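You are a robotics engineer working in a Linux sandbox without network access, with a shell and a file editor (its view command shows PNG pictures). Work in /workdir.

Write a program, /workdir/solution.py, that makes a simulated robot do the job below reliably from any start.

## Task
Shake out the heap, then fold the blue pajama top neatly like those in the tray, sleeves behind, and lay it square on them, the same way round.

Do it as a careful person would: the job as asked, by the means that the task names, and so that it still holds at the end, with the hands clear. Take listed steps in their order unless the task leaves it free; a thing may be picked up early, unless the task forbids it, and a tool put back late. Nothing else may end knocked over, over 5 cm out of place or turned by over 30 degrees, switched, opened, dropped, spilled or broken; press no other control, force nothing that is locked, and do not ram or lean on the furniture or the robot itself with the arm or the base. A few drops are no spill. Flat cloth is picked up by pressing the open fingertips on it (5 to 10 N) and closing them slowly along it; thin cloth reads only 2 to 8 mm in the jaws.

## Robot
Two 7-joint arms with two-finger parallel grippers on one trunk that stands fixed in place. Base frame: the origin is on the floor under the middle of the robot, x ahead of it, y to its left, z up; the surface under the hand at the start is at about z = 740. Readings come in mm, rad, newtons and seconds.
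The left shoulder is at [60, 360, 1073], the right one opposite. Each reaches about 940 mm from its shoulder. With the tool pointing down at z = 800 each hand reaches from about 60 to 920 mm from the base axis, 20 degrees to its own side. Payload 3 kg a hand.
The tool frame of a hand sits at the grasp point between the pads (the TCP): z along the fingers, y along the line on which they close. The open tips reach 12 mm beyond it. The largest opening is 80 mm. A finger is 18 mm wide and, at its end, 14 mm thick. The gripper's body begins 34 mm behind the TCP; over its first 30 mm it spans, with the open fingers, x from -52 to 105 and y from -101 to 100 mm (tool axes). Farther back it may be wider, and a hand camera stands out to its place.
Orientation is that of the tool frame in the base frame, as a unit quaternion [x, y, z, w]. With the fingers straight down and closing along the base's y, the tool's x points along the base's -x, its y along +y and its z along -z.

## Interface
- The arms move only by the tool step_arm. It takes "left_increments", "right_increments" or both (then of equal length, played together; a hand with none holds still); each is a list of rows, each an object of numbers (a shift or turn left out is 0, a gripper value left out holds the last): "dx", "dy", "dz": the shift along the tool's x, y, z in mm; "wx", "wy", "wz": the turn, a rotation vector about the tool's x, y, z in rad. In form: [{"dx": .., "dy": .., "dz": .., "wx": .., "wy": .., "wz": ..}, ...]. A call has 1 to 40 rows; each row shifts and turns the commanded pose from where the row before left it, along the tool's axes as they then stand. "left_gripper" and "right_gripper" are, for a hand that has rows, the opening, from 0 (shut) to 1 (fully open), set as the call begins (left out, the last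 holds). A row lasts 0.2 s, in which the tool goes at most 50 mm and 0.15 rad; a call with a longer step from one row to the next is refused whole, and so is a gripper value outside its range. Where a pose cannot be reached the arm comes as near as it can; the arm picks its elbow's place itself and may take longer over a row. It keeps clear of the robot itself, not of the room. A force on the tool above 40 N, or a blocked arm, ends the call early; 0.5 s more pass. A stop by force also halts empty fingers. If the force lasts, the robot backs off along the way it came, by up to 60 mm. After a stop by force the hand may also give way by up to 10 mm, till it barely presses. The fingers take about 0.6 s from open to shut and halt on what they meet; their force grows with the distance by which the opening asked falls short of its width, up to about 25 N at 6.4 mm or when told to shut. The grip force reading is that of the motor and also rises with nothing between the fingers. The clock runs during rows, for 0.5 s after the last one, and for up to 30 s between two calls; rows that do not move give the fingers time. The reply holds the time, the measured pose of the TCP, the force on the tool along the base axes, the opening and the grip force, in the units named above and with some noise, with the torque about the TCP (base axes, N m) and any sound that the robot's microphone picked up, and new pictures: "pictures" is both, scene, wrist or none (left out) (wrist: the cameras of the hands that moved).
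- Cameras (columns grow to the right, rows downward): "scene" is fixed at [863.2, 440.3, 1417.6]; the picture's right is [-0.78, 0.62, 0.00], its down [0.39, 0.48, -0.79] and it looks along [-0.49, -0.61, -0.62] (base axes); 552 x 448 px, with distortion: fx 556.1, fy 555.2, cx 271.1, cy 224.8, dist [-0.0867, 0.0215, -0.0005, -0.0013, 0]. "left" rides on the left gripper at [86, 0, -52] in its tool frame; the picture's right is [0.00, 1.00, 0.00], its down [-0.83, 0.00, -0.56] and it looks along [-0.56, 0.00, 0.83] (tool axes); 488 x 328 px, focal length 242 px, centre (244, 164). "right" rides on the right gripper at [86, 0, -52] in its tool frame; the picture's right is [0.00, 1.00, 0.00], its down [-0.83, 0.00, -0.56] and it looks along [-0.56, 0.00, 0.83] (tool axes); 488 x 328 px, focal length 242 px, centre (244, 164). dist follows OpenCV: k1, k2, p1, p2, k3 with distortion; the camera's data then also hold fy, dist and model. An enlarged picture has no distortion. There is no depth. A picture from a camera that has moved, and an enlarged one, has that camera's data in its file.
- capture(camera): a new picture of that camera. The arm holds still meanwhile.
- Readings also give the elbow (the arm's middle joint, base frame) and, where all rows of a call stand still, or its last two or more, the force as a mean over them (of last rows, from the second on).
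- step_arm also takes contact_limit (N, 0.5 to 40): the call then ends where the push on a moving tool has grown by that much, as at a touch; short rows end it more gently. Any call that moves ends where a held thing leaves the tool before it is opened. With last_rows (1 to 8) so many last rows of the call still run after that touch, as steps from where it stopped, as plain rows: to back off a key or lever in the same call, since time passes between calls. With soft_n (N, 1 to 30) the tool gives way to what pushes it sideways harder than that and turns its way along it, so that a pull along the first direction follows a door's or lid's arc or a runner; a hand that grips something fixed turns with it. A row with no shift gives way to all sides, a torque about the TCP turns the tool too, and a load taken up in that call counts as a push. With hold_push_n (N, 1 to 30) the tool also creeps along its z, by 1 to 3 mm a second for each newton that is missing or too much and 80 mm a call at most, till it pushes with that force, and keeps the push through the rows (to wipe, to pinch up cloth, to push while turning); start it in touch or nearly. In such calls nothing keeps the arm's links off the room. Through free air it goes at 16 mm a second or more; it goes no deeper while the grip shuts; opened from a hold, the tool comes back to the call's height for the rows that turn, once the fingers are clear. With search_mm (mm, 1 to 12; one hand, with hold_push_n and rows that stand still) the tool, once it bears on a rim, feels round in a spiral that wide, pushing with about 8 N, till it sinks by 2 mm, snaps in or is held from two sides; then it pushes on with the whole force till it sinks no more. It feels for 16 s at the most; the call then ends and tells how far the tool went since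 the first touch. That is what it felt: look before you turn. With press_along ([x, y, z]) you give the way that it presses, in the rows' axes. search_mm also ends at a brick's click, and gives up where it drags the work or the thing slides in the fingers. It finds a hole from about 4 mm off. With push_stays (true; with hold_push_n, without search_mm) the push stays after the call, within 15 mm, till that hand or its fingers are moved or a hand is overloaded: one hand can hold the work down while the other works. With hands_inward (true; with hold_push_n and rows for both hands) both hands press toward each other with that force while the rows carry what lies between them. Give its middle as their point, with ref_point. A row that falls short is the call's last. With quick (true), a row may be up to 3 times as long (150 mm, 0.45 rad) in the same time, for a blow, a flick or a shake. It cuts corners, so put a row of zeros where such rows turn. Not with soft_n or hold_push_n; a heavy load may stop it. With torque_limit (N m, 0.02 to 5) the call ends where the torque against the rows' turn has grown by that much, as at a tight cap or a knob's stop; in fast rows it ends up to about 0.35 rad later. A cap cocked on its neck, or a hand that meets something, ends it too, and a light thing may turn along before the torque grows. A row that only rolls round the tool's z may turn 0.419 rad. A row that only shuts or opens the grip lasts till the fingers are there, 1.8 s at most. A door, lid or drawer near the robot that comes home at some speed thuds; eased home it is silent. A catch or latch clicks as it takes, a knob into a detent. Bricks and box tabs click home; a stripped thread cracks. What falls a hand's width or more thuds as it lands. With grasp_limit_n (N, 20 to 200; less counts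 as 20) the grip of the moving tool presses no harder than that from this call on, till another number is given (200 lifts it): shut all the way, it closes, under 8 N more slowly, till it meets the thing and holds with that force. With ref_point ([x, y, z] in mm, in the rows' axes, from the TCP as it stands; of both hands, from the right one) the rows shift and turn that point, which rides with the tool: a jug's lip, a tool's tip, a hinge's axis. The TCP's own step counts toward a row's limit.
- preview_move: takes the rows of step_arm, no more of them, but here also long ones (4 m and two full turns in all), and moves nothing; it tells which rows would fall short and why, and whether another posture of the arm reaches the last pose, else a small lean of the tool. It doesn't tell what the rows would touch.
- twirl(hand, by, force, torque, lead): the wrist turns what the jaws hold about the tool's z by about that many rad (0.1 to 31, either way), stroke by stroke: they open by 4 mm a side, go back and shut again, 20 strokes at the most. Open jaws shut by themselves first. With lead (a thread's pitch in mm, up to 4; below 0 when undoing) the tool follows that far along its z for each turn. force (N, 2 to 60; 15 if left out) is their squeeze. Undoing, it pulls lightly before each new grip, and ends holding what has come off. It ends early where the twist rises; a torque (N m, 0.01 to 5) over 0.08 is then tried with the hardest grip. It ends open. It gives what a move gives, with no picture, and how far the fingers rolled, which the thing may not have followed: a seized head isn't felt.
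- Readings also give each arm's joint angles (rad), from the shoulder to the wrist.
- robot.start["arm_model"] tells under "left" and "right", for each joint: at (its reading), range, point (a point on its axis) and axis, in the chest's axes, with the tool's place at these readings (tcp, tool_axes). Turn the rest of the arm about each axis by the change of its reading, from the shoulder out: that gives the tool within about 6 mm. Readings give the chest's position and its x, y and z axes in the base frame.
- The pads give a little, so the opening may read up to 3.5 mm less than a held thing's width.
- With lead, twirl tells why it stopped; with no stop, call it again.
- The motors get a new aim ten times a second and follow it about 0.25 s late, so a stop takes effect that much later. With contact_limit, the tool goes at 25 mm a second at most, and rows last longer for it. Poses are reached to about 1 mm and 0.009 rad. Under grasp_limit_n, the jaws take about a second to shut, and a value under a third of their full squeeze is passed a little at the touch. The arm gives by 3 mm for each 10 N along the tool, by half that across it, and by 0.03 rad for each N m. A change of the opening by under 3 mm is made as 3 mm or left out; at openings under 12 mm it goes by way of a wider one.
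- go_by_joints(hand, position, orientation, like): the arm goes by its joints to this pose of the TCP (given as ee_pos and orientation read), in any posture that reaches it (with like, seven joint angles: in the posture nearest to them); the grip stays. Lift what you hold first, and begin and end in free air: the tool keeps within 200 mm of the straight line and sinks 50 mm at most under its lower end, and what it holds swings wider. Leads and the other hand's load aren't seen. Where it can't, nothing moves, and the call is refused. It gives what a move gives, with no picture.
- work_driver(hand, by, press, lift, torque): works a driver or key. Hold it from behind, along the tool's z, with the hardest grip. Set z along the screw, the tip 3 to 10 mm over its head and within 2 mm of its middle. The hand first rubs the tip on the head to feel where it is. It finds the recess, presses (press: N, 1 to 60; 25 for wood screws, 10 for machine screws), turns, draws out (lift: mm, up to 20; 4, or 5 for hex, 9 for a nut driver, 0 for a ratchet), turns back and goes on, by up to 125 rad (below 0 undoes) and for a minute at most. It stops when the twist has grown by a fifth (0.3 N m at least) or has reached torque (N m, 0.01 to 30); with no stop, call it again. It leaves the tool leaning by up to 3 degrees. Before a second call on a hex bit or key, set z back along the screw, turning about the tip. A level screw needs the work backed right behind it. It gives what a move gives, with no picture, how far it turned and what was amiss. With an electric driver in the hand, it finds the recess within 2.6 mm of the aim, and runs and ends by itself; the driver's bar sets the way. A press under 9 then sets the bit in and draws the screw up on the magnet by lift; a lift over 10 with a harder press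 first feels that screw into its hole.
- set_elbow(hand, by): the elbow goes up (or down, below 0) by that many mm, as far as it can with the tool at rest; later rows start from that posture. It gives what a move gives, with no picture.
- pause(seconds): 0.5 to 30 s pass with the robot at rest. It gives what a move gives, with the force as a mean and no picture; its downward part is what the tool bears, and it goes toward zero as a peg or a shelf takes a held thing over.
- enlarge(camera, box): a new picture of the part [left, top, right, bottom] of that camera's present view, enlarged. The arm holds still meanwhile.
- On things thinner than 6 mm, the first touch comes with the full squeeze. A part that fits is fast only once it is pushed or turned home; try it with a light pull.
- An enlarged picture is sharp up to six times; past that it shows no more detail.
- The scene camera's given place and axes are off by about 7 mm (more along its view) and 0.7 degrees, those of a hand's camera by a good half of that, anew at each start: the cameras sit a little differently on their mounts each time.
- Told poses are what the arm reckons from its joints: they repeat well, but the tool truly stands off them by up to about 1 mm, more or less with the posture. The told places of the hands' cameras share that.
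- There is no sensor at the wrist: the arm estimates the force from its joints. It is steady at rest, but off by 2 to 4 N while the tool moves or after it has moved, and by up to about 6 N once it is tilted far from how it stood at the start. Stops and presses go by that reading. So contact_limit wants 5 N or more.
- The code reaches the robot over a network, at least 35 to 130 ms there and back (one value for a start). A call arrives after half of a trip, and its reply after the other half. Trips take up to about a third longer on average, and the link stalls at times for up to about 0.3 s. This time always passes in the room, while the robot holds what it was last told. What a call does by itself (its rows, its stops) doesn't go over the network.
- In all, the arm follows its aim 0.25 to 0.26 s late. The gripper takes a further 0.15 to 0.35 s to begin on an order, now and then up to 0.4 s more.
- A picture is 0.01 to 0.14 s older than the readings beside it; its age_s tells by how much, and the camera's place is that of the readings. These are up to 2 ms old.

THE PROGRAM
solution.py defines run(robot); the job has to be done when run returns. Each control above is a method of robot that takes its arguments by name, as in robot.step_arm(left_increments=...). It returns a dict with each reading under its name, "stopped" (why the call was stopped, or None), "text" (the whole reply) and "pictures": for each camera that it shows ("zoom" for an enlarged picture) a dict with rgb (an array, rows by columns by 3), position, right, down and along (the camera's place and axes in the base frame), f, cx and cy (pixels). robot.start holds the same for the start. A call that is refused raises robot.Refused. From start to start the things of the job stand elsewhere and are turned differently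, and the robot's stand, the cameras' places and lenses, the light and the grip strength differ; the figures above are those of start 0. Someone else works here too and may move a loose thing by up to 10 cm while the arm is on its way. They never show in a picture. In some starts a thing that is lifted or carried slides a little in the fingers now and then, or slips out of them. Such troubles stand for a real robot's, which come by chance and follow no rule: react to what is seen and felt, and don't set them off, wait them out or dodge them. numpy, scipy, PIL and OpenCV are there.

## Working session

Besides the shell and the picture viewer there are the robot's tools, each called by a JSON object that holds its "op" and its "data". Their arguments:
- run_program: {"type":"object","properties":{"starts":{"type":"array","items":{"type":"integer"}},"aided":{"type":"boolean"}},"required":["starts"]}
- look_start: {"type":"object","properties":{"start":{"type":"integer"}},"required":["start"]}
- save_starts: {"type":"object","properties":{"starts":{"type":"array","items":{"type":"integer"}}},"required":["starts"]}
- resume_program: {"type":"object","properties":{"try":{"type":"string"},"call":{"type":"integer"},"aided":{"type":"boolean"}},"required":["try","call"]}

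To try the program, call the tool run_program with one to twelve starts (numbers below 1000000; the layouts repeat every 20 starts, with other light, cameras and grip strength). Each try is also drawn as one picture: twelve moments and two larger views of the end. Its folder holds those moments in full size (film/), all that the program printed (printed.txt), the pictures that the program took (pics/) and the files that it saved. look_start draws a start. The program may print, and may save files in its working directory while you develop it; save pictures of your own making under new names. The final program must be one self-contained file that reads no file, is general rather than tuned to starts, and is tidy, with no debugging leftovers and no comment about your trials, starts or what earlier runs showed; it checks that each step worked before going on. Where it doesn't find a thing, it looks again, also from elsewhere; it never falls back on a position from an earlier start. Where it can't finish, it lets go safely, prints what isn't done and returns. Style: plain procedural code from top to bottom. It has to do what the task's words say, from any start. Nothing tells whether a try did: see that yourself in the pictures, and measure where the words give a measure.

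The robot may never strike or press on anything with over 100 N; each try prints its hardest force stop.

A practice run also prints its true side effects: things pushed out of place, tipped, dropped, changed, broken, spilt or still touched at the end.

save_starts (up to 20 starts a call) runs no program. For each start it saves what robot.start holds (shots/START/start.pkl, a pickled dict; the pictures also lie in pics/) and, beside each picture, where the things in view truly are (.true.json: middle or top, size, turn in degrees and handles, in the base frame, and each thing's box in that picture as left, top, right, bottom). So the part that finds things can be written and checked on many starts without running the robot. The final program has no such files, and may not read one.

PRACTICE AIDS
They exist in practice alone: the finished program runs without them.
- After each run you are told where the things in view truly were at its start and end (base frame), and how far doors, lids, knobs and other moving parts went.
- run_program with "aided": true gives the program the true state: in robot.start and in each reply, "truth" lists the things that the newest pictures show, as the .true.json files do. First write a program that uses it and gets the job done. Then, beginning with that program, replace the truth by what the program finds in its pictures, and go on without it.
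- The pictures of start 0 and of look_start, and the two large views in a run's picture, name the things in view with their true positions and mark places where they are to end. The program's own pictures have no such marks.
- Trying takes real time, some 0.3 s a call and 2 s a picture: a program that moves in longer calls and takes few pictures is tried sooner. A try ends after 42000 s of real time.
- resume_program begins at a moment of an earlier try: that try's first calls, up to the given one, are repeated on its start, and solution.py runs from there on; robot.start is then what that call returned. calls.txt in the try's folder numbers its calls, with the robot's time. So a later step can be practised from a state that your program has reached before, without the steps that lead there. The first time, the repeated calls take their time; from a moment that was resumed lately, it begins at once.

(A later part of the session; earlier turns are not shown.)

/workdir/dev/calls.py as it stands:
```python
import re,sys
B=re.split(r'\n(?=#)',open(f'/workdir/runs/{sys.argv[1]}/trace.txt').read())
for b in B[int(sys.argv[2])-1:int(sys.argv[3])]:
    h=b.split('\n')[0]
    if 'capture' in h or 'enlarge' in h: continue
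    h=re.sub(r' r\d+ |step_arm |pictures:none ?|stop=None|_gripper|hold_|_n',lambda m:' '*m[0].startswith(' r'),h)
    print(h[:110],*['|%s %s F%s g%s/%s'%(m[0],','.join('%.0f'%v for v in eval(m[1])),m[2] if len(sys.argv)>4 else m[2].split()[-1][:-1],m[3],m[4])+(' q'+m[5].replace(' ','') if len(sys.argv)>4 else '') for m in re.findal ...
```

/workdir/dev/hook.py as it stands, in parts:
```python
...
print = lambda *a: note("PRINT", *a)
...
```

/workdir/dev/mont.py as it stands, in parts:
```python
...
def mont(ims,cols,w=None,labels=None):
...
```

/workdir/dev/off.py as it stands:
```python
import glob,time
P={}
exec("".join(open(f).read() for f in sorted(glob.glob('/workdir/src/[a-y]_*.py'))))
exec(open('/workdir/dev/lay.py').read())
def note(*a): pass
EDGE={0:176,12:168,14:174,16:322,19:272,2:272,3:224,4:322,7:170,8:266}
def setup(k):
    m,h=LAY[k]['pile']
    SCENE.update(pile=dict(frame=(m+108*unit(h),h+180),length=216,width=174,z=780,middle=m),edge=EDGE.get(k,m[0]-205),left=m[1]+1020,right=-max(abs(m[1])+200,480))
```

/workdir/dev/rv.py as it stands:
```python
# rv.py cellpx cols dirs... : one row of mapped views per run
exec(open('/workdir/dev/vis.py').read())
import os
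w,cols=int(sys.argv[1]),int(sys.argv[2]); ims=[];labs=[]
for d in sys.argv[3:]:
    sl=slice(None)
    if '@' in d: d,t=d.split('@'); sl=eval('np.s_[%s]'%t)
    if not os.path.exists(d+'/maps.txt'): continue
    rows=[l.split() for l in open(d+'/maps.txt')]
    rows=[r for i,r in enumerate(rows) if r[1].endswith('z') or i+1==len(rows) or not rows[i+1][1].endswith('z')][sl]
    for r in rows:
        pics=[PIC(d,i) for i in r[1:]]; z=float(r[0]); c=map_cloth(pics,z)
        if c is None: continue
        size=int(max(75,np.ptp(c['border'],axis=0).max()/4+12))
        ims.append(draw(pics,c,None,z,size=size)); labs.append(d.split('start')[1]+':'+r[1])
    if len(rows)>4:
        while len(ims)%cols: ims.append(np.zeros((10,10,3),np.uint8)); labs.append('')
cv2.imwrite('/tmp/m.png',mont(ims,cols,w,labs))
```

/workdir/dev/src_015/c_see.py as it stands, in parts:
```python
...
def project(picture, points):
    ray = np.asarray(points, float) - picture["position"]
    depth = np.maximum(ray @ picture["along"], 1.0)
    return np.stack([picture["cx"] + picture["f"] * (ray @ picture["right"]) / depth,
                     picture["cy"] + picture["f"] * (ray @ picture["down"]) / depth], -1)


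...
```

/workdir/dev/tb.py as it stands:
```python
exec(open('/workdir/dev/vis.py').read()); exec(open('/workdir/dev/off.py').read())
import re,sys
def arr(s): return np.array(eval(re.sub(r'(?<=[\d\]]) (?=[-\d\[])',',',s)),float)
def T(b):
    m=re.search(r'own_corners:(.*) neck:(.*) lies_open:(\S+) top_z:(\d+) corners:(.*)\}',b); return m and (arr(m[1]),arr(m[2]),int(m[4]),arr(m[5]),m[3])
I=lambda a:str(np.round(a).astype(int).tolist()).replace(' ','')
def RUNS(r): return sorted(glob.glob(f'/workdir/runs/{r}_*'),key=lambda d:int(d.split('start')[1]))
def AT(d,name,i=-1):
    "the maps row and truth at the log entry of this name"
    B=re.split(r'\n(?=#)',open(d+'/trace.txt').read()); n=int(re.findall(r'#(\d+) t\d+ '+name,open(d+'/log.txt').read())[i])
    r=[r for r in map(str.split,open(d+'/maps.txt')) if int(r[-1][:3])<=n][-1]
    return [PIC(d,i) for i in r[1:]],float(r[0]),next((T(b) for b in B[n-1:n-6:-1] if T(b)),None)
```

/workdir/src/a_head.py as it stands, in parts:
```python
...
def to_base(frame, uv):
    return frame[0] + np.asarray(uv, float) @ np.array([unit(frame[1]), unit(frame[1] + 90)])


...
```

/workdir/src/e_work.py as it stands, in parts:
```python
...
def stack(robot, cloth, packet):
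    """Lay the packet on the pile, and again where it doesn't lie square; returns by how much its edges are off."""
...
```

{"op": "run_program", "data": {"starts": [1,7,4,8,15,10,16,12,17,13,19,18], "aided": true}}

```text
start 1: the program ran to its end; ended at 210 s after 140 calls; force stops 0; side effects: none; picture: runs/017_start1/film.png
truly, at the start (base frame, mm): blue pajama top middle [662.0, 170.0, 772.0], its own corners (two of the hem, then the upper outer ends) [[583.0, 176.0, 741.0], [656.0, 174.0, 741.0], [698.0, 65.0, 741.0], [619.0, 254.0, 741.0]], the middle of its top edge [742.0, 135.0, 745.0], 20% lying open; folded red pajama top middle [434.0, -211.0, 776.0], turned -86.0 degrees; folded yellow pajama top middle [436.0, -217.0, 755.0], turned -89.0 degrees; valet tray middle [433.0, -216.0, 747.0], turned -88.0 degrees
truly, at the end (base frame, mm): blue pajama top middle [416.0, -214.0, 801.0], its own corners (two of the hem, then the upper outer ends) [[484.0, -142.0, 791.0], [493.0, -261.0, 789.0], [428.0, -265.0, 809.0], [440.0, -172.0, 806.0]], the middle of its top edge [544.0, -209.0, 788.0], 29% lying open; folded red pajama top middle [434.0, -211.0, 776.0], turned -86.0 degrees; folded yellow pajama top middle [436.0, -217.0, 755.0], turned -89.0 degrees; valet tray middle [433.0, -216.0, 747.0], turned -88.0 degrees

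start 7: the program ran to its end; ended at 218 s after 142 calls; force stops 0; side effects: none; picture: runs/017_start7/film.png
truly, at the start (base frame, mm): blue pajama top middle [652.0, -122.0, 772.0], its own corners (two of the hem, then the upper outer ends) [[577.0, -94.0, 741.0], [647.0, -116.0, 741.0], [657.0, -232.0, 741.0], [632.0, -29.0, 741.0]], the middle of its top edge [719.0, -176.0, 745.0], 20% lying open; folded red pajama top middle [383.0, -350.0, 776.0], turned -106.0 degrees; folded yellow pajama top middle [378.0, -358.0, 755.0], turned -109.0 degrees; valet tray middle [380.0, -355.0, 747.0], turned -107.0 degrees
truly, at the end (base frame, mm): blue pajama top middle [375.0, -343.0, 800.0], its own corners (two of the hem, then the upper outer ends) [[460.0, -327.0, 791.0], [421.0, -387.0, 792.0], [387.0, -390.0, 796.0], [412.0, -314.0, 799.0]], the middle of its top edge [499.0, -375.0, 785.0], 29% lying open; folded red pajama top middle [383.0, -350.0, 776.0], turned -106.0 degrees; folded yellow pajama top middle [378.0, -358.0, 755.0], turned -109.0 degrees; valet tray middle [380.0, -355.0, 747.0], turned -107.0 degrees

start 4: the program ran to its end; ended at 229 s after 144 calls; force stops 0; side effects: none; picture: runs/017_start4/film.png
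truly, at the start (base frame, mm): blue pajama top middle [694.0, 4.0, 772.0], its own corners (two of the hem, then the upper outer ends) [[616.0, -8.0, 741.0], [687.0, 7.0, 741.0], [753.0, -89.0, 741.0], [632.0, 76.0, 741.0]], the middle of its top edge [780.0, -10.0, 745.0], 20% lying open; folded red pajama top middle [532.0, -364.0, 776.0], turned -107.0 degrees; folded yellow pajama top middle [527.0, -371.0, 755.0], turned -110.0 degrees; valet tray middle [529.0, -368.0, 747.0], turned -108.0 degrees
truly, at the end (base frame, mm): blue pajama top middle [516.0, -362.0, 801.0], its own corners (two of the hem, then the upper outer ends) [[615.0, -333.0, 791.0], [559.0, -462.0, 792.0], [499.0, -422.0, 803.0], [546.0, -326.0, 797.0]], the middle of its top edge [634.0, -402.0, 788.0], 28% lying open; folded red pajama top middle [532.0, -364.0, 776.0], turned -107.0 degrees; valet tray middle [529.0, -368.0, 747.0], turned -108.0 degrees

start 8: the program ran to its end; ended at 239 s after 148 calls; force stops 0; side effects: none; picture: runs/017_start8/film.png
truly, at the start (base frame, mm): blue pajama top middle [704.0, -213.0, 772.0], its own corners (two of the hem, then the upper outer ends) [[625.0, -205.0, 741.0], [698.0, -209.0, 741.0], [738.0, -319.0, 741.0], [662.0, -129.0, 741.0]], the middle of its top edge [784.0, -249.0, 745.0], 21% lying open; folded red pajama top middle [476.0, -488.0, 776.0], turned -92.0 degrees; folded yellow pajama top middle [475.0, -499.0, 755.0], turned -94.0 degrees; valet tray middle [475.0, -493.0, 747.0], turned -93.0 degrees
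truly, at the end (base frame, mm): blue pajama top middle [468.0, -498.0, 801.0], its own corners (two of the hem, then the upper outer ends) [[529.0, -451.0, 791.0], [535.0, -505.0, 790.0], [506.0, -543.0, 799.0], [494.0, -468.0, 801.0]], the middle of its top edge [597.0, -501.0, 779.0], 28% lying open; folded red pajama top middle [476.0, -488.0, 776.0], turned -91.0 degrees; valet tray middle [475.0, -493.0, 747.0], turned -93.0 degrees

start 15: the program ran to its end; ended at 253 s after 161 calls; force stops 0; side effects: none; picture: runs/017_start15/film.png
truly, at the start (base frame, mm): blue pajama top middle [686.0, 125.0, 772.0], its own corners (two of the hem, then the upper outer ends) [[608.0, 116.0, 741.0], [679.0, 128.0, 741.0], [741.0, 30.0, 741.0], [627.0, 199.0, 741.0]], the middle of its top edge [772.0, 107.0, 745.0], 21% lying open; folded red pajama top middle [511.0, -288.0, 776.0], turned -112.0 degrees; folded yellow pajama top middle [505.0, -291.0, 755.0], turned -115.0 degrees; valet tray middle [508.0, -293.0, 747.0], turned -113.0 degrees
truly, at the end (base frame, mm): blue pajama top middle [497.0, -293.0, 800.0], its own corners (two of the hem, then the upper outer ends) [[577.0, -315.0, 796.0], [551.0, -381.0, 791.0], [486.0, -345.0, 803.0], [531.0, -262.0, 798.0]], the middle of its top edge [616.0, -333.0, 788.0], 29% lying open; folded red pajama top middle [512.0, -299.0, 776.0], turned -111.0 degrees; folded yellow pajama top middle [506.0, -303.0, 755.0], turned -114.0 degrees; valet tray middle [509.0, -303.0, 747.0], turned -113.0 degrees

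start 10: the program ran to its end; ended at 232 s after 144 calls; force stops 0; side effects: none; picture: runs/017_start10/film.png
truly, at the start (base frame, mm): blue pajama top middle [648.0, 53.0, 772.0], its own corners (two of the hem, then the upper outer ends) [[577.0, 17.0, 741.0], [640.0, 53.0, 741.0], [733.0, -18.0, 741.0], [567.0, 101.0, 741.0]], the middle of its top edge [734.0, 65.0, 745.0], 20% lying open; folded red pajama top middle [531.0, -363.0, 776.0], turned -100.0 degrees; folded yellow pajama top middle [528.0, -376.0, 755.0], turned -103.0 degrees; valet tray middle [529.0, -368.0, 747.0], turned -101.0 degrees
truly, at the end (base frame, mm): blue pajama top middle [510.0, -358.0, 801.0], its own corners (two of the hem, then the upper outer ends) [[595.0, -353.0, 791.0], [576.0, -417.0, 790.0], [526.0, -410.0, 808.0], [535.0, -313.0, 804.0]], the middle of its top edge [632.0, -383.0, 788.0], 26% lying open; folded red pajama top middle [531.0, -363.0, 776.0], turned -100.0 degrees; folded yellow pajama top middle [528.0, -376.0, 755.0], turned -103.0 degrees; valet tray middle [529.0, -368.0, 747.0], turned -101.0 degrees

start 16: the program ran to its end; ended at 215 s after 143 calls; force stops 0; side effects: none; picture: runs/017_start16/film.png
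truly, at the start (base frame, mm): blue pajama top middle [710.0, 20.0, 772.0], its own corners (two of the hem, then the upper outer ends) [[634.0, 44.0, 741.0], [705.0, 26.0, 741.0], [721.0, -89.0, 741.0], [686.0, 112.0, 741.0]], the middle of its top edge [781.0, -31.0, 745.0], 21% lying open; folded red pajama top middle [547.0, -437.0, 776.0], turned -71.0 degrees; folded yellow pajama top middle [549.0, -442.0, 755.0], turned -74.0 degrees; valet tray middle [547.0, -442.0, 747.0], turned -73.0 degrees
truly, at the end (base frame, mm): blue pajama top middle [533.0, -447.0, 800.0], its own corners (two of the hem, then the upper outer ends) [[596.0, -366.0, 789.0], [627.0, -445.0, 788.0], [565.0, -486.0, 798.0], [530.0, -416.0, 802.0]], the middle of its top edge [641.0, -414.0, 788.0], 27% lying open; folded red pajama top middle [547.0, -437.0, 776.0], turned -71.0 degrees

start 12: the program ran to its end; ended at 217 s after 142 calls; force stops 0; side effects: none; picture: runs/017_start12/film.png
truly, at the start (base frame, mm): blue pajama top middle [630.0, 3.0, 772.0], its own corners (two of the hem, then the upper outer ends) [[556.0, 32.0, 741.0], [625.0, 9.0, 741.0], [633.0, -107.0, 741.0], [612.0, 96.0, 741.0]], the middle of its top edge [696.0, -53.0, 745.0], 21% lying open; folded red pajama top middle [376.0, -413.0, 776.0], turned -65.0 degrees; valet tray middle [377.0, -418.0, 747.0], turned -66.0 degrees
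truly, at the end (base frame, mm): blue pajama top middle [364.0, -425.0, 801.0], its own corners (two of the hem, then the upper outer ends) [[424.0, -350.0, 791.0], [456.0, -423.0, 791.0], [414.0, -470.0, 802.0], [356.0, -391.0, 801.0]], the middle of its top edge [477.0, -382.0, 788.0], 28% lying open; folded red pajama top middle [377.0, -413.0, 776.0], turned -65.0 degrees

start 17: the program ran to its end; ended at 222 s after 144 calls; force stops 0; side effects: none; picture: runs/017_start17/film.png
truly, at the start (base frame, mm): blue pajama top middle [641.0, 15.0, 772.0], its own corners (two of the hem, then the upper outer ends) [[565.0, -7.0, 741.0], [634.0, 17.0, 741.0], [711.0, -71.0, 741.0], [570.0, 78.0, 741.0]], the middle of its top edge [728.0, 11.0, 745.0], 21% lying open; folded red pajama top middle [461.0, -247.0, 776.0], turned -91.0 degrees; folded yellow pajama top middle [459.0, -257.0, 755.0], turned -94.0 degrees; valet tray middle [459.0, -251.0, 747.0], turned -92.0 degrees
truly, at the end (base frame, mm): blue pajama top middle [443.0, -241.0, 800.0], its own corners (two of the hem, then the upper outer ends) [[530.0, -191.0, 791.0], [538.0, -277.0, 792.0], [469.0, -290.0, 799.0], [455.0, -196.0, 801.0]], the middle of its top edge [564.0, -256.0, 788.0], 29% lying open; folded red pajama top middle [461.0, -247.0, 776.0], turned -91.0 degrees; folded yellow pajama top middle [459.0, -257.0, 755.0], turned -94.0 degrees; valet tray middle [459.0, -252.0, 747.0], turned -92.0 degrees

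start 13: the program ran to its end; ended at 225 s after 143 calls; force stops 0; side effects: none; picture: runs/017_start13/film.png
truly, at the start (base frame, mm): blue pajama top middle [656.0, -139.0, 772.0], its own corners (two of the hem, then the upper outer ends) [[577.0, -146.0, 741.0], [649.0, -135.0, 741.0], [709.0, -235.0, 741.0], [598.0, -64.0, 741.0]], the middle of its top edge [740.0, -159.0, 745.0], 20% lying open; folded red pajama top middle [455.0, -400.0, 776.0], turned -85.0 degrees; valet tray middle [454.0, -405.0, 747.0], turned -86.0 degrees
truly, at the end (base frame, mm): blue pajama top middle [439.0, -404.0, 802.0], its own corners (two of the hem, then the upper outer ends) [[523.0, -356.0, 791.0], [514.0, -472.0, 788.0], [452.0, -446.0, 812.0], [443.0, -373.0, 805.0]], the middle of its top edge [559.0, -394.0, 788.0], 28% lying open; folded red pajama top middle [455.0, -400.0, 776.0], turned -85.0 degrees; valet tray middle [454.0, -405.0, 747.0], turned -86.0 degrees

start 19: the program ran to its end; ended at 233 s after 142 calls; force stops 0; side effects: none; picture: runs/017_start19/film.png
truly, at the start (base frame, mm): blue pajama top middle [745.0, 177.0, 772.0], its own corners (two of the hem, then the upper outer ends) [[670.0, 205.0, 741.0], [740.0, 183.0, 741.0], [750.0, 67.0, 741.0], [726.0, 270.0, 741.0]], the middle of its top edge [812.0, 122.0, 745.0], 21% lying open; folded red pajama top middle [478.0, -188.0, 776.0], turned -86.0 degrees; folded yellow pajama top middle [480.0, -195.0, 755.0], turned -89.0 degrees; valet tray middle [477.0, -194.0, 747.0], turned -87.0 degrees
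truly, at the end (base frame, mm): blue pajama top middle [459.0, -195.0, 801.0], its own corners (two of the hem, then the upper outer ends) [[546.0, -153.0, 792.0], [537.0, -242.0, 790.0], [493.0, -256.0, 806.0], [466.0, -143.0, 797.0]], the middle of its top edge [580.0, -187.0, 788.0], 28% lying open; folded red pajama top middle [477.0, -196.0, 776.0], turned -87.0 degrees; folded yellow pajama top middle [479.0, -202.0, 755.0], turned -89.0 degrees; valet tray middle [476.0, -201.0, 747.0], turned -88.0 degrees

start 18: the program ran to its end; ended at 211 s after 142 calls; force stops 0; side effects: none; picture: runs/017_start18/film.png
truly, at the start (base frame, mm): blue pajama top middle [707.0, -31.0, 772.0], its own corners (two of the hem, then the upper outer ends) [[630.0, -12.0, 741.0], [701.0, -26.0, 741.0], [724.0, -140.0, 741.0], [677.0, 59.0, 741.0]], the middle of its top edge [780.0, -78.0, 745.0], 20% lying open; folded red pajama top middle [420.0, -304.0, 776.0], turned -92.0 degrees; folded yellow pajama top middle [418.0, -315.0, 755.0], turned -94.0 degrees; valet tray middle [419.0, -309.0, 747.0], turned -93.0 degrees
truly, at the end (base frame, mm): blue pajama top middle [412.0, -305.0, 800.0], its own corners (two of the hem, then the upper outer ends) [[505.0, -258.0, 791.0], [504.0, -324.0, 789.0], [421.0, -337.0, 802.0], [413.0, -262.0, 805.0]], the middle of its top edge [526.0, -316.0, 792.0], 26% lying open; folded red pajama top middle [420.0, -304.0, 776.0], turned -92.0 degrees; folded yellow pajama top middle [418.0, -315.0, 755.0], turned -94.0 degrees; valet tray middle [419.0, -309.0, 747.0], turned -93.0 degrees
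```

```bash
cd /workdir/runs; cat > ../dev/pk.py <<'E'
# packets on the table
exec(open('/workdir/dev/tb.py').read())
ims=[];labs=[]
for d in sum(map(RUNS,sys.argv[1:]),[]):
    log=open(d+'/log.txt').read()
    if ' packet ' not in log: continue
    m=re.findall(r'#(\d+) t\d+ packet \{frame:\[(\[.*?\]) (\S+)\].*length:(\d+) width:(\d+)',log)[-1]; f=(arr(m[1]),float(m[2]))
    p,z,t=AT(d,'packet',-1); p=p[0]
    XY=to_base(f,np.stack(np.meshgrid(np.arange(-10,240.,1.15),np.arange(-105,105.,1.15),indexing='ij'),-1)); q=project(p,np.dstack([XY,np.full(XY.shape[:2],758)])).astype(np.float32)
    im=cv2.remap(p['rgb'],q[...,0],q[...,1],cv2.INTER_LINEAR)[...,::-1]; ims.append(np.clip(im*(200/np.median(im[80:180,60:130,0])),0,255).astype(np.uint8).copy())
    B=re.split(r'\n(?=#)',open(d+'/trace.txt').read()); i=max(i for i in range(int(m[0])) if 'hold_push' in B[i])
    labs.append(d.split('start')[1]+' '+m[2]+' '+'/'.join(re.findall(r'gap (\S+)',B[i+1])))
cv2.imwrite('/tmp/k.png',mont(ims,6,None,labs))
E
python3 ../dev/pk.py 017; python3 ../dev/top.py 017 0,1; python3 ../dev/tru.py 017 | sed 's/hem\[.*END//; s/ h[^ ]*,t. / /'; grep -E "scene|spread|strip|plan|miss" 017_start15/log.txt | cut -c1-170;  python3 ../dev/calls.py 017_start15 88 108 v
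```

```text
1 h15/32/0,r8,t0 235x185 e7 [-2,8,15,5] >[18,-3,0] 244x182 e7 [10,7,13,4] 
4 h26/32/0,r32,t0 225x194 e8 [-7,11,5,10] >[15,-14,0] 228x193 e6 [4,9,0,11] 
7 h15/32/6,r22,t0 243x183 e8 [5,-5,16,20] >[25,25,0] 243x186 e8 [11,12,9,0] 
8 h10/44/5,r8,t0 237x177 e10 [8,-10,6,14] >[18,18,0] 244x170 e12 [16,0,4,4] 
10 h15/32/6,r32,t0 233x168 e8 [-10,6,16,-9] >[16,-17,0] 241x166 e11 [1,1,13,-4] 
12 h10/44/5,r22,t8 230x182 e4 [-10,10,16,-6] >[25,-10,0] 233x177 e7 [2,-4,6,7] 
13 h15/32/6,r8,t8 229x180 e6 [-8,7,12,-3] >[19,-9,0] 236x179 e6 [4,4,7,-1] 
15 h15/32/0,r22,t0 238x184 e13 [-3,13,13,3] >[11,-23,0] 242x178 e15 [7,8,10,6] 
16 h26/32/0,r8,t8 223x186 e3 [-10,4,13,6] >[17,7,0] 230x182 e4 [3,4,7,5] 
17 h15/32/0,r32,t8 231x189 e6 [-6,26,16,-10] >[18,-41,0] 239x190 e9 [4,14,10,6] 
18 h10/44/5,r32,t8 218x175 e7 [-12,-8,6,8] >[18,15,0] 224x172 e6 [4,0,-6,-4] 
19 h26/32/0,r22,t8 231x192 e6 [-12,15,17,3] >[19,-12,0] 240x185 e8 [4,11,12,5] 
1 pk212x165x52  u-19,-6 v-8,-4 h40 neck5 hemv[-65,54]
4 pk213x165x51  u-11,-11 v-7,-16 h45 neck6 hemv[-54,86]
7 pk220x185x39  u-9,-11 v1,-10 h51 neck-7 hemv[-43,25]
8 pk214x171x43  u-6,-17 v-14,-1 h40 neck8 hemv[-39,15]
10 pk210x167x46  u-20,-5 v-7,-14 h39 neck2 hemv[-21,45]
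12 pk211x178x37  u-19,-7 v-7,-3 h40 neck14 hemv[-37,43]
13 pk217x170x43  u-15,-8 v-9,-11 h38 neck3 hemv[-38,77]
15 pk212x174x44  u-9,-11 v-11,-3 h33 neck2 hemv[0,71]
16 pk209x174x53  u-27,-9 v-9,-2 h41 neck8 hemv[-51,34]
17 pk208x180x43  u-22,-10 v-2,-9 h50 neck7 hemv[-57,29]
18 pk204x166x43  u-14,-12 v-15,-9 h36 neck8 hemv[-49,17]
19 pk208x173x51  u-22,-1 v-9,-4 h42 neck6 hemv[-30,58]
#8 t10 scene {pile:{frame:[[612 -326] 159] middle:[510 -288] length:219 width:177 excess:4 fill:0.96 top:786} right:-568 edge:282 left:686}
#13 t14 plan 0.65 [0 4] [[619 200 754 -56 1.14 -1.69] [741 38 754 89 0.21 15]]
#31 t43 plan 0.46 [4 21] [[577 30 754 -97 -1.63 -12] [302 19 754 57 2.09 3]]
#31 t43 spread [[516 328] -81] [[416 132] [417 -141]]
#49 t80 plan 0.36 [10 0] [[745 196 754 -21 11 -4] [725 -72 754 142 -8 6]]
#49 t80 spread [[516 328] -81] [[411 130] [423 -137]]
#66 t115 plan 0.50 [0 3] [[354 164 754 -78 -1.72 8] [445 -114 754 101 0.77 -4]]
#80 t133 plan 0 [0 0] [[716 213 754 -81 0.00 -0.00] [710 -62 754 99 0.00 -0.00]]
#95 t157 strip {frame:[[503 323] -80] middle:[542 109] length:435 width:170 excess:6 fill:0.98}
#95 t157 plan 5 [0 7] [[643 -81 753 -162 -18 -6] [516 -102 753 19 17 6]]
#121 t196 plan 5 [0 24] [[604 119 753 -169 -20 -4] [470 103 753 18 19 6]]
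#88 t151.6 1 {left:0.25 right:0.25}  |l 542,184,767 F[-1.10 -0.40 1.90] g19.9/0.0 q[0.2,0.5,0.1,2.3,-0.2,0.3,-0.9] |r 604,-80,767 F[1.60 0.40 3] g19.6/0.1 q[0.1,0.7,0.3,1.9,-0.4,0.6,-1.0]
#89 t153.5 6 {}  |l 537,205,846 F[0.40 -0.90 0.80] g19.9/0.1 q[0.1,0.3,0.2,2.4,-0.1,0.5,-1.0] |r 574,-105,845 F[0.40 1.80 1.40] g19.6/0.0 q[0.0,0.5,0.4,2.1,-0.3,0.6,-1.0]
#90 t154.7 set_elbow 0 {hand:right by:200}  |l 537,205,846 F[-0.30 -0.70 0.60] g19.9/0.0 q[0.1,0.3,0.2,2.4,-0.1,0.5,-1.0] |r 575,-105,845 F[1.20 0.50 0.90] g19.6/0.0 q[0.2,0.4,0.2,2.1,-0.2,0.6,-1.2]
#91 t157.1 8 {left:1.00 right:1.00}  |l 560,282,1170 F[0.50 0.80 0.30] g79.8/0.0 q[0.0,-0.2,0.2,2.0,-0.1,1.3,-1.4] |r 559,-49,1170 F[-0.50 1.40 -0.70] g80.1/0.1 q[0.3,0.1,0.3,1.6,-0.2,1.5,-0.9]
#96 t162.1 12 {left:0.40 right:0.40}  |l 664,-73,869 F[-1.40 -2.00 1.00] g32.5/0.1 q[0.3,1.1,0.4,0.9,-0.1,1.4,-2.2] |r 495,-109,869 F[0.60 -0.90 0.80] g32.2/0.1 q[0.4,0.2,0.0,2.6,-0.6,0.1,0.7]
#99 t164.5 4 {}  |l 643,-82,761 F[-1.60 -1.30 0.40] g32.5/0.2 q[0.4,1.2,0.4,1.0,-0.1,1.2,-2.2] |r 517,-102,762 F[0.10 0.10 -0.10] g32.2/0.1 q[0.7,0.6,-0.3,2.4,-0.7,-0.2,0.8]
#100 t166.2 2 {push:7 left:0.40 right:0.40}  |l 642,-84,758 F[0.40 0.70 5] g31.5/0.1 q[0.4,1.2,0.4,1.0,-0.1,1.2,-2.2] |r 518,-102,757 F[0.50 -0.20 1.80] g32.2/0.0 q[0.7,0.6,-0.3,2.4,-0.7,-0.2,0.8]
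#101 t167.2 2 {push:7 left:0.40 right:0.40}  |l 642,-84,758 F[0.60 1.10 7] g31.5/0.1 q[0.4,1.2,0.4,1.0,-0.1,1.2,-2.2] |r 519,-102,757 F[-0.60 -0.80 6] g32.2/0.1 q[0.7,0.6,-0.3,2.4,-0.7,-0.2,0.8]
#102 t172.8 1 {push:7 left:0 right:0}  |l 642,-84,758 F[-1.10 -0.40 7] g4.2/5.1 q[0.4,1.2,0.4,1.0,-0.1,1.2,-2.2] |r 520,-100,757 F[1.70 -0.10 8] g5.2/5.7 q[0.7,0.6,-0.3,2.4,-0.7,-0.2,0.8]
#103 t178.3 24 {left:0 right:0}  |l 582,250,830 F[0.90 -1.50 0.90] g3.8/3.9 q[-0.3,0.6,0.5,2.0,0.0,1.0,-2.7] |r 458,217,829 F[1.30 1.20 0.50] g5.2/5.6 q[0.8,0.7,0.1,1.9,-0.5,0.2,1.0]
#104 t179.4 set_elbow 0 {hand:left by:200}  |l 582,250,830 F[-0.20 -2.10 1.50] g3.8/4.5 q[-0.1,0.5,0.2,2.0,0.2,1.0,-2.8] |r 457,216,829 F[1.50 0.70 0] g5.2/5.7 q[0.8,0.7,0.1,1.9,-0.5,0.2,1.0]
#105 t180.8 4 {left:0 right:0}  |l 578,276,777 F[-1.40 -1.50 1.50] g3.8/4.6 q[-0.2,0.6,0.3,2.1,0.2,0.8,-3.0] |r 453,242,777 F[1.30 -1.80 1.90] g5.2/5.9 q[0.8,0.9,0.1,1.8,-0.5,0.1,1.0]
#106 t182.0 1 {left:0.25 right:0.25}  |l 577,277,777 F[0.10 -1.40 1.20] g19.6/0.0 q[-0.2,0.6,0.3,2.1,0.2,0.8,-3.0] |r 453,242,777 F[0.70 -0.60 0.70] g19.9/0.0 q[0.8,0.9,0.1,1.8,-0.5,0.1,1.0]
#107 t183.8 6 {}  |l 592,309,852 F[0.60 -1.80 -0.30] g19.6/0.1 q[-0.2,0.4,0.3,2.1,0.2,0.8,-3.0] |r 430,266,852 F[0.60 -1.70 2.80] g19.9/0.1 q[0.7,0.7,0.3,1.8,-0.4,0.3,1.0]
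#108 t186.9 12 {left:1.00 right:1.00}  |l 542,277,1170 F[0.20 -0.40 -0.30] g79.4/0.2 q[-0.1,-0.2,0.3,2.0,-0.1,1.3,-1.4] |r 542,-55,1169 F[-0.20 -0.40 -0.20] g80.1/0.0 q[-0.1,0.1,0.7,1.7,-0.2,1.4,-0.9]
```

View /tmp/m.png

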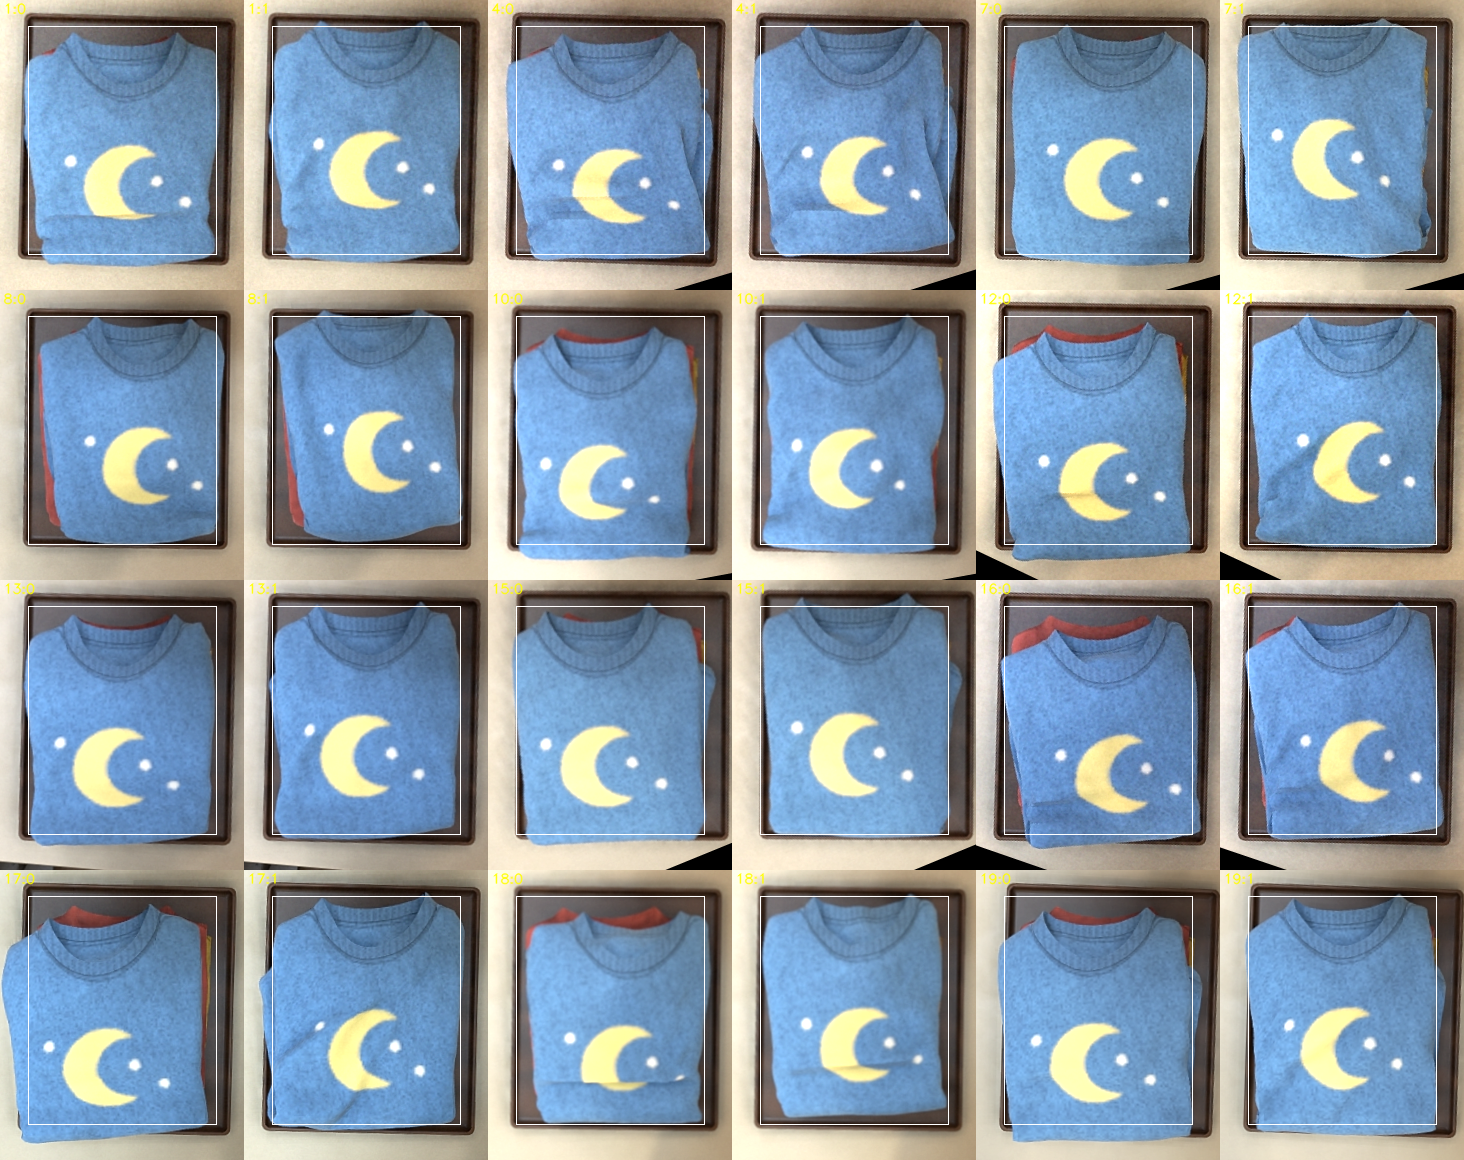

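View /tmp/k.png

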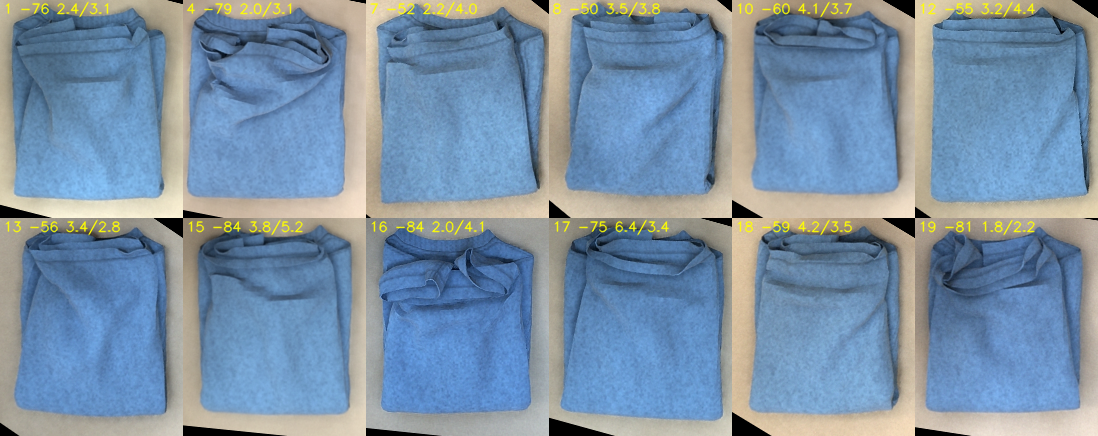

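```bash
cd /workdir/runs; grep -E "state" 017_start15/log.txt | cut -c1-170;  python3 ../dev/calls.py 017_start15 67 73 v | sed 's/ q\[[^]]*\]//g'; grep -E "spread|state|scene" 017_start19/log.txt | cut -c1-170; python3 ../dev/calls.py 017_start19 49 56 v | sed 's/ q\[[^]]*\]//g';  python3 ../dev/calls.py 017_start19 78 86 v | sed 's/ q\[[^]]*\]//g'; python3 - <<'E'
exec(open('/workdir/dev/tb.py').read())
for r in ('016','017'):
  print([(int(d.split('start')[1]),AT(d,'final',0)[2][2]-787,AT(d,'final',-1)[2][2]-787) for d in RUNS(r)])
E
python3 ../dev/rv.py 260 6 017_start15@1:7
```

```text
#13 t14 state [[532 415] -47] 28188 64 0.33 0.36 0 {1:0 -1:0}
#31 t43 state [[434 440] -89] 68152 0 1.00 0.62 0 {1:0 -1:0}
#49 t80 state [[323 122] -8] 111400 0 1.00 1.00 0 {1:0.98 -1:0.44}
#66 t115 state [[503 324] -79] 138320 0 1.00 0.97 1.00 {1:0.65 -1:0.39}
#67 t118.3 9 {left:0.40 right:0.40}  |l 357,155,873 F[-1.60 0.50 -1.00] g32.2/0.0 |r 444,-110,873 F[0.10 -2.80 1.00] g32.2/0.2
#70 t121.0 5 {}  |l 355,165,758 F[-1.80 0.50 4] g32.2/0.2 |r 446,-115,759 F[1.80 1.50 0.10] g32.2/0.0
#71 t121.9 2 {push:7 left:0.40 right:0.40}  |l 355,164,758 F[-2.30 1.90 6] g32.2/0.1 |r 446,-115,756 F[0 -0.90 4] g32.2/0.1
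#72 t124.3 1 {push:7 left:0 right:0}  |l 355,164,758 F[1.30 -0.10 8] g3.1/29.0 |r 447,-114,755 F[0.20 0.10 9] g3.1/29.3
#73 t128.1 12 {left:0 right:0}  |l 492,192,767 F[-1.00 0.40 -0.40] g3.1/28.8 |r 548,-95,766 F[1.30 0 -1.30] g3.1/29.0
#8 t11 scene {pile:{frame:[[588 -183] -175] middle:[482 -192] length:214 width:173 excess:3 fill:0.96 top:792} right:-472 edge:276 left:686}
#13 t14 state [[430 316] -36] 29456 12 0.52 0.39 0 {1:0 -1:0}
#31 t48 state [[158 194] -0.21] 92916 0 1.00 0.93 0 {1:0.15 -1:0.92}
#31 t48 spread [[528 400] -78] [[407 134] [409 -142]]
#49 t81 state [[520 408] -78] 134248 0 1.00 0.95 1.00 {1:0.37 -1:0.29}
#50 t85.1 9 {left:0.40 right:0.40}  |l 375,269,874 F[0 -0.80 -0.80] g32.0/0.1 |r 466,-14,873 F[-1.20 0 -1.00] g31.6/0.1
#53 t87.1 5 {}  |l 371,278,757 F[-0.30 -0.40 2.40] g32.0/0.2 |r 470,-24,757 F[0.20 -1.00 -1.10] g31.6/0.1
#54 t88.1 2 {push:7 left:0.40 right:0.40}  |l 371,278,756 F[0.10 -0.20 2.90] g32.0/0.2 |r 470,-24,755 F[-2.70 -1.70 9] g31.6/0.1
#55 t89.2 2 {push:7 left:0.40 right:0.40}  |l 372,278,756 F[-1.20 -0.30 7] g31.8/0.1 |r 471,-24,755 F[-2.60 -1.20 8] g31.6/0.1
#56 t94.8 1 {push:7 left:0 right:0}  |l 372,278,756 F[-0.60 -0.80 5] g4.4/7.8 |r 471,-24,755 F[1.50 1.20 7] g3.8/9.5
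#79 t133.7 11 {left:0.40 right:0.40}  |l 694,24,867 F[1.00 0.30 -1.40] g32.4/0.0 |r 522,-19,869 F[-1.90 -0.10 -1.10] g32.4/0.0
#82 t135.6 4 {}  |l 672,16,761 F[1.50 -0.70 -1.40] g32.4/0.1 |r 545,-12,761 F[-0.20 0.70 -1.40] g32.4/0.0
#83 t136.9 set_elbow 0 {hand:left by:200}  |l 672,16,761 F[0.40 -0.30 -1.30] g32.4/0.0 |r 545,-12,761 F[-0.30 0.40 -1.00] g32.4/0.1
#84 t138.9 2 {push:7 left:0.40 right:0.40}  |l 671,15,757 F[-0.40 -0.50 3] g31.6/0.0 |r 548,-11,758 F[-1.20 -0.80 3] g32.4/0.2
#85 t142.1 1 {push:7 left:0 right:0}  |l 671,15,757 F[-0.60 1.50 7] g1.8/44.1 |r 549,-10,758 F[-1.40 -0.90 7] g2.4/44.1
#86 t147.7 24 {left:0 right:0}  |l 598,344,788 F[0.90 1.40 -1.80] g1.8/44.0 |r 470,310,790 F[0.10 -0.40 -1.40] g2.2/43.8
[(0, 37, 36), (2, 36, 38), (3, 34, 35), (4, 47, 46), (5, 36, 35), (6, 43, 41), (9, 42, 41), (11, 35, 35), (12, 40, 40), (14, 38, 37), (17, 43, 40), (19, 38, 38)]
[(1, 37, 40), (4, 45, 45), (7, 32, 51), (8, 39, 40), (10, 42, 39), (12, 37, 40), (13, 41, 38), (15, 34, 33), (16, 39, 41), (17, 37, 50), (18, 39, 36), (19, 38, 42)]
```

View /tmp/m.png

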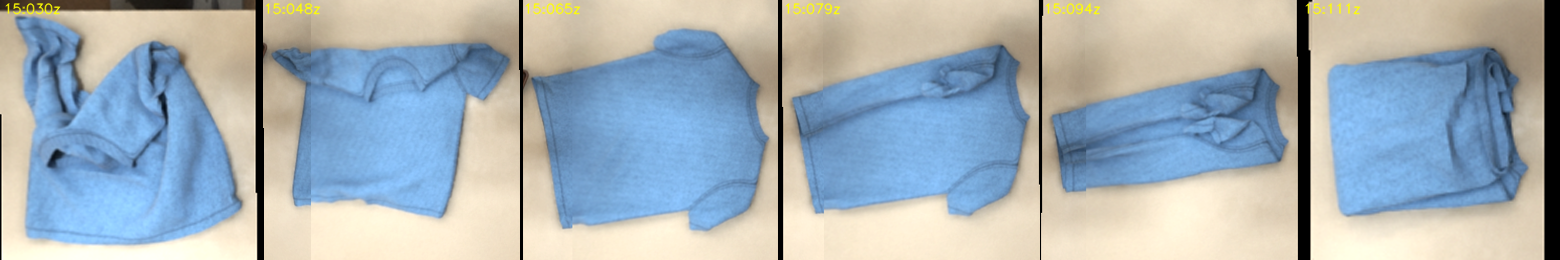

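```bash
cd /workdir; sed -n 36,70p dev/sim.py
```

```text
class Sim:
    Refused=KeyError
    def __init__(s,k=0):
        st=pickle.load(open(f'/workdir/shots/{k}/start.pkl','rb')); s.Q={h:np.array(st[h+'_joint angles']) for h in HANDS}; s.reset(); s.gap={h:80 for h in HANDS}; s.start=s.out(); NOW.update(s.start); s.rows=0
    def reset(s): m=getattr(s,'m',None); s.m={}; return m
    def out(s):
        o={'stopped':None,'text':'','pictures':{h:None for h in HANDS}}
        for h in HANDS:
            Pp,A=FK(h,s.Q[h]); o.update({h+'_ee_pos':Pp[7],h+'_orientation':Rotation.from_matrix(A[7:].T).as_quat(),h+'_joint angles':s.Q[h],h+'_contact_force':[0,0,7],h+'_elbow':Pp[3],h+'_finger_gap':s.gap[h]})
        return o
    def log(s,**m):
        for k,v in {**margins(s.Q),**m}.items(): s.m[k]=min(s.m.get(k,1e9),v)
    def step_arm(s,**kw):
        cur={h:(lambda r:[r[0][7],r[1][7:].T])(FK(h,s.Q[h])) for h in HANDS if h+'_increments' in kw}
        n=len(kw[list(cur)[0]+'_increments']); assert 0<n<=40; s.rows+=n
        for h in cur:
            if h+'_gripper' in kw: s.gap[h]=max(3,80*kw[h+'_gripper'])
        for i in range(n):
            err=0
            for h,c in cur.items():
                v=np.array(list(kw[h+'_increments'][i].values())); assert kw.get('quick') or (np.linalg.norm(v[:3])<=50 and np.linalg.norm(v[3:])<=.15),v
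                c[0]=c[0]+c[1]@v[:3]; c[1]=c[1]@Rotation.from_rotvec(v[3:]).as_matrix()
                s.Q[h],e=ik(h,s.Q[h],*c); err=max(err,e)
            s.log(err=-err)
            if len(sys.argv)>2 and bad(margins(s.Q)): NOW.update(s.out()); print('   ',S['t'],i,n,bad(margins(s.Q)),*[np.round(pose_of(h)).astype(int).tolist()+np.round(s.Q[h],1).tolist()+[round(kin.swivel(h,s.Q[h]))] for h in HANDS])
            if kw.get('contact_limit') and len(cur)==2 and np.linalg.norm(cur['left'][0]-cur['right'][0])>440: break
        return s.out()
    def set_elbow(s,hand,by):
        s.Q[hand]=elbow_up(hand,s.Q[hand]); s.log(); s.m['el']=s.m.get('el',0)+1; return s.out()
    def capture(s,camera): return s.out()
    def go_by_joints(s,hand,**kw): return s.set_elbow(hand,0)
def ms(m): return ' '.join('%s%d'%(k[:2],v) for k,v in m.items())
def bad(m):
    lim=dict(clear=10,joint=12,q4=85,wall=10,low=14,sw=-30,err=-2)
    return ' '.join('%s%d'%(k,v) for k,v in m.items() if v<lim.get(k,-1e9))
```

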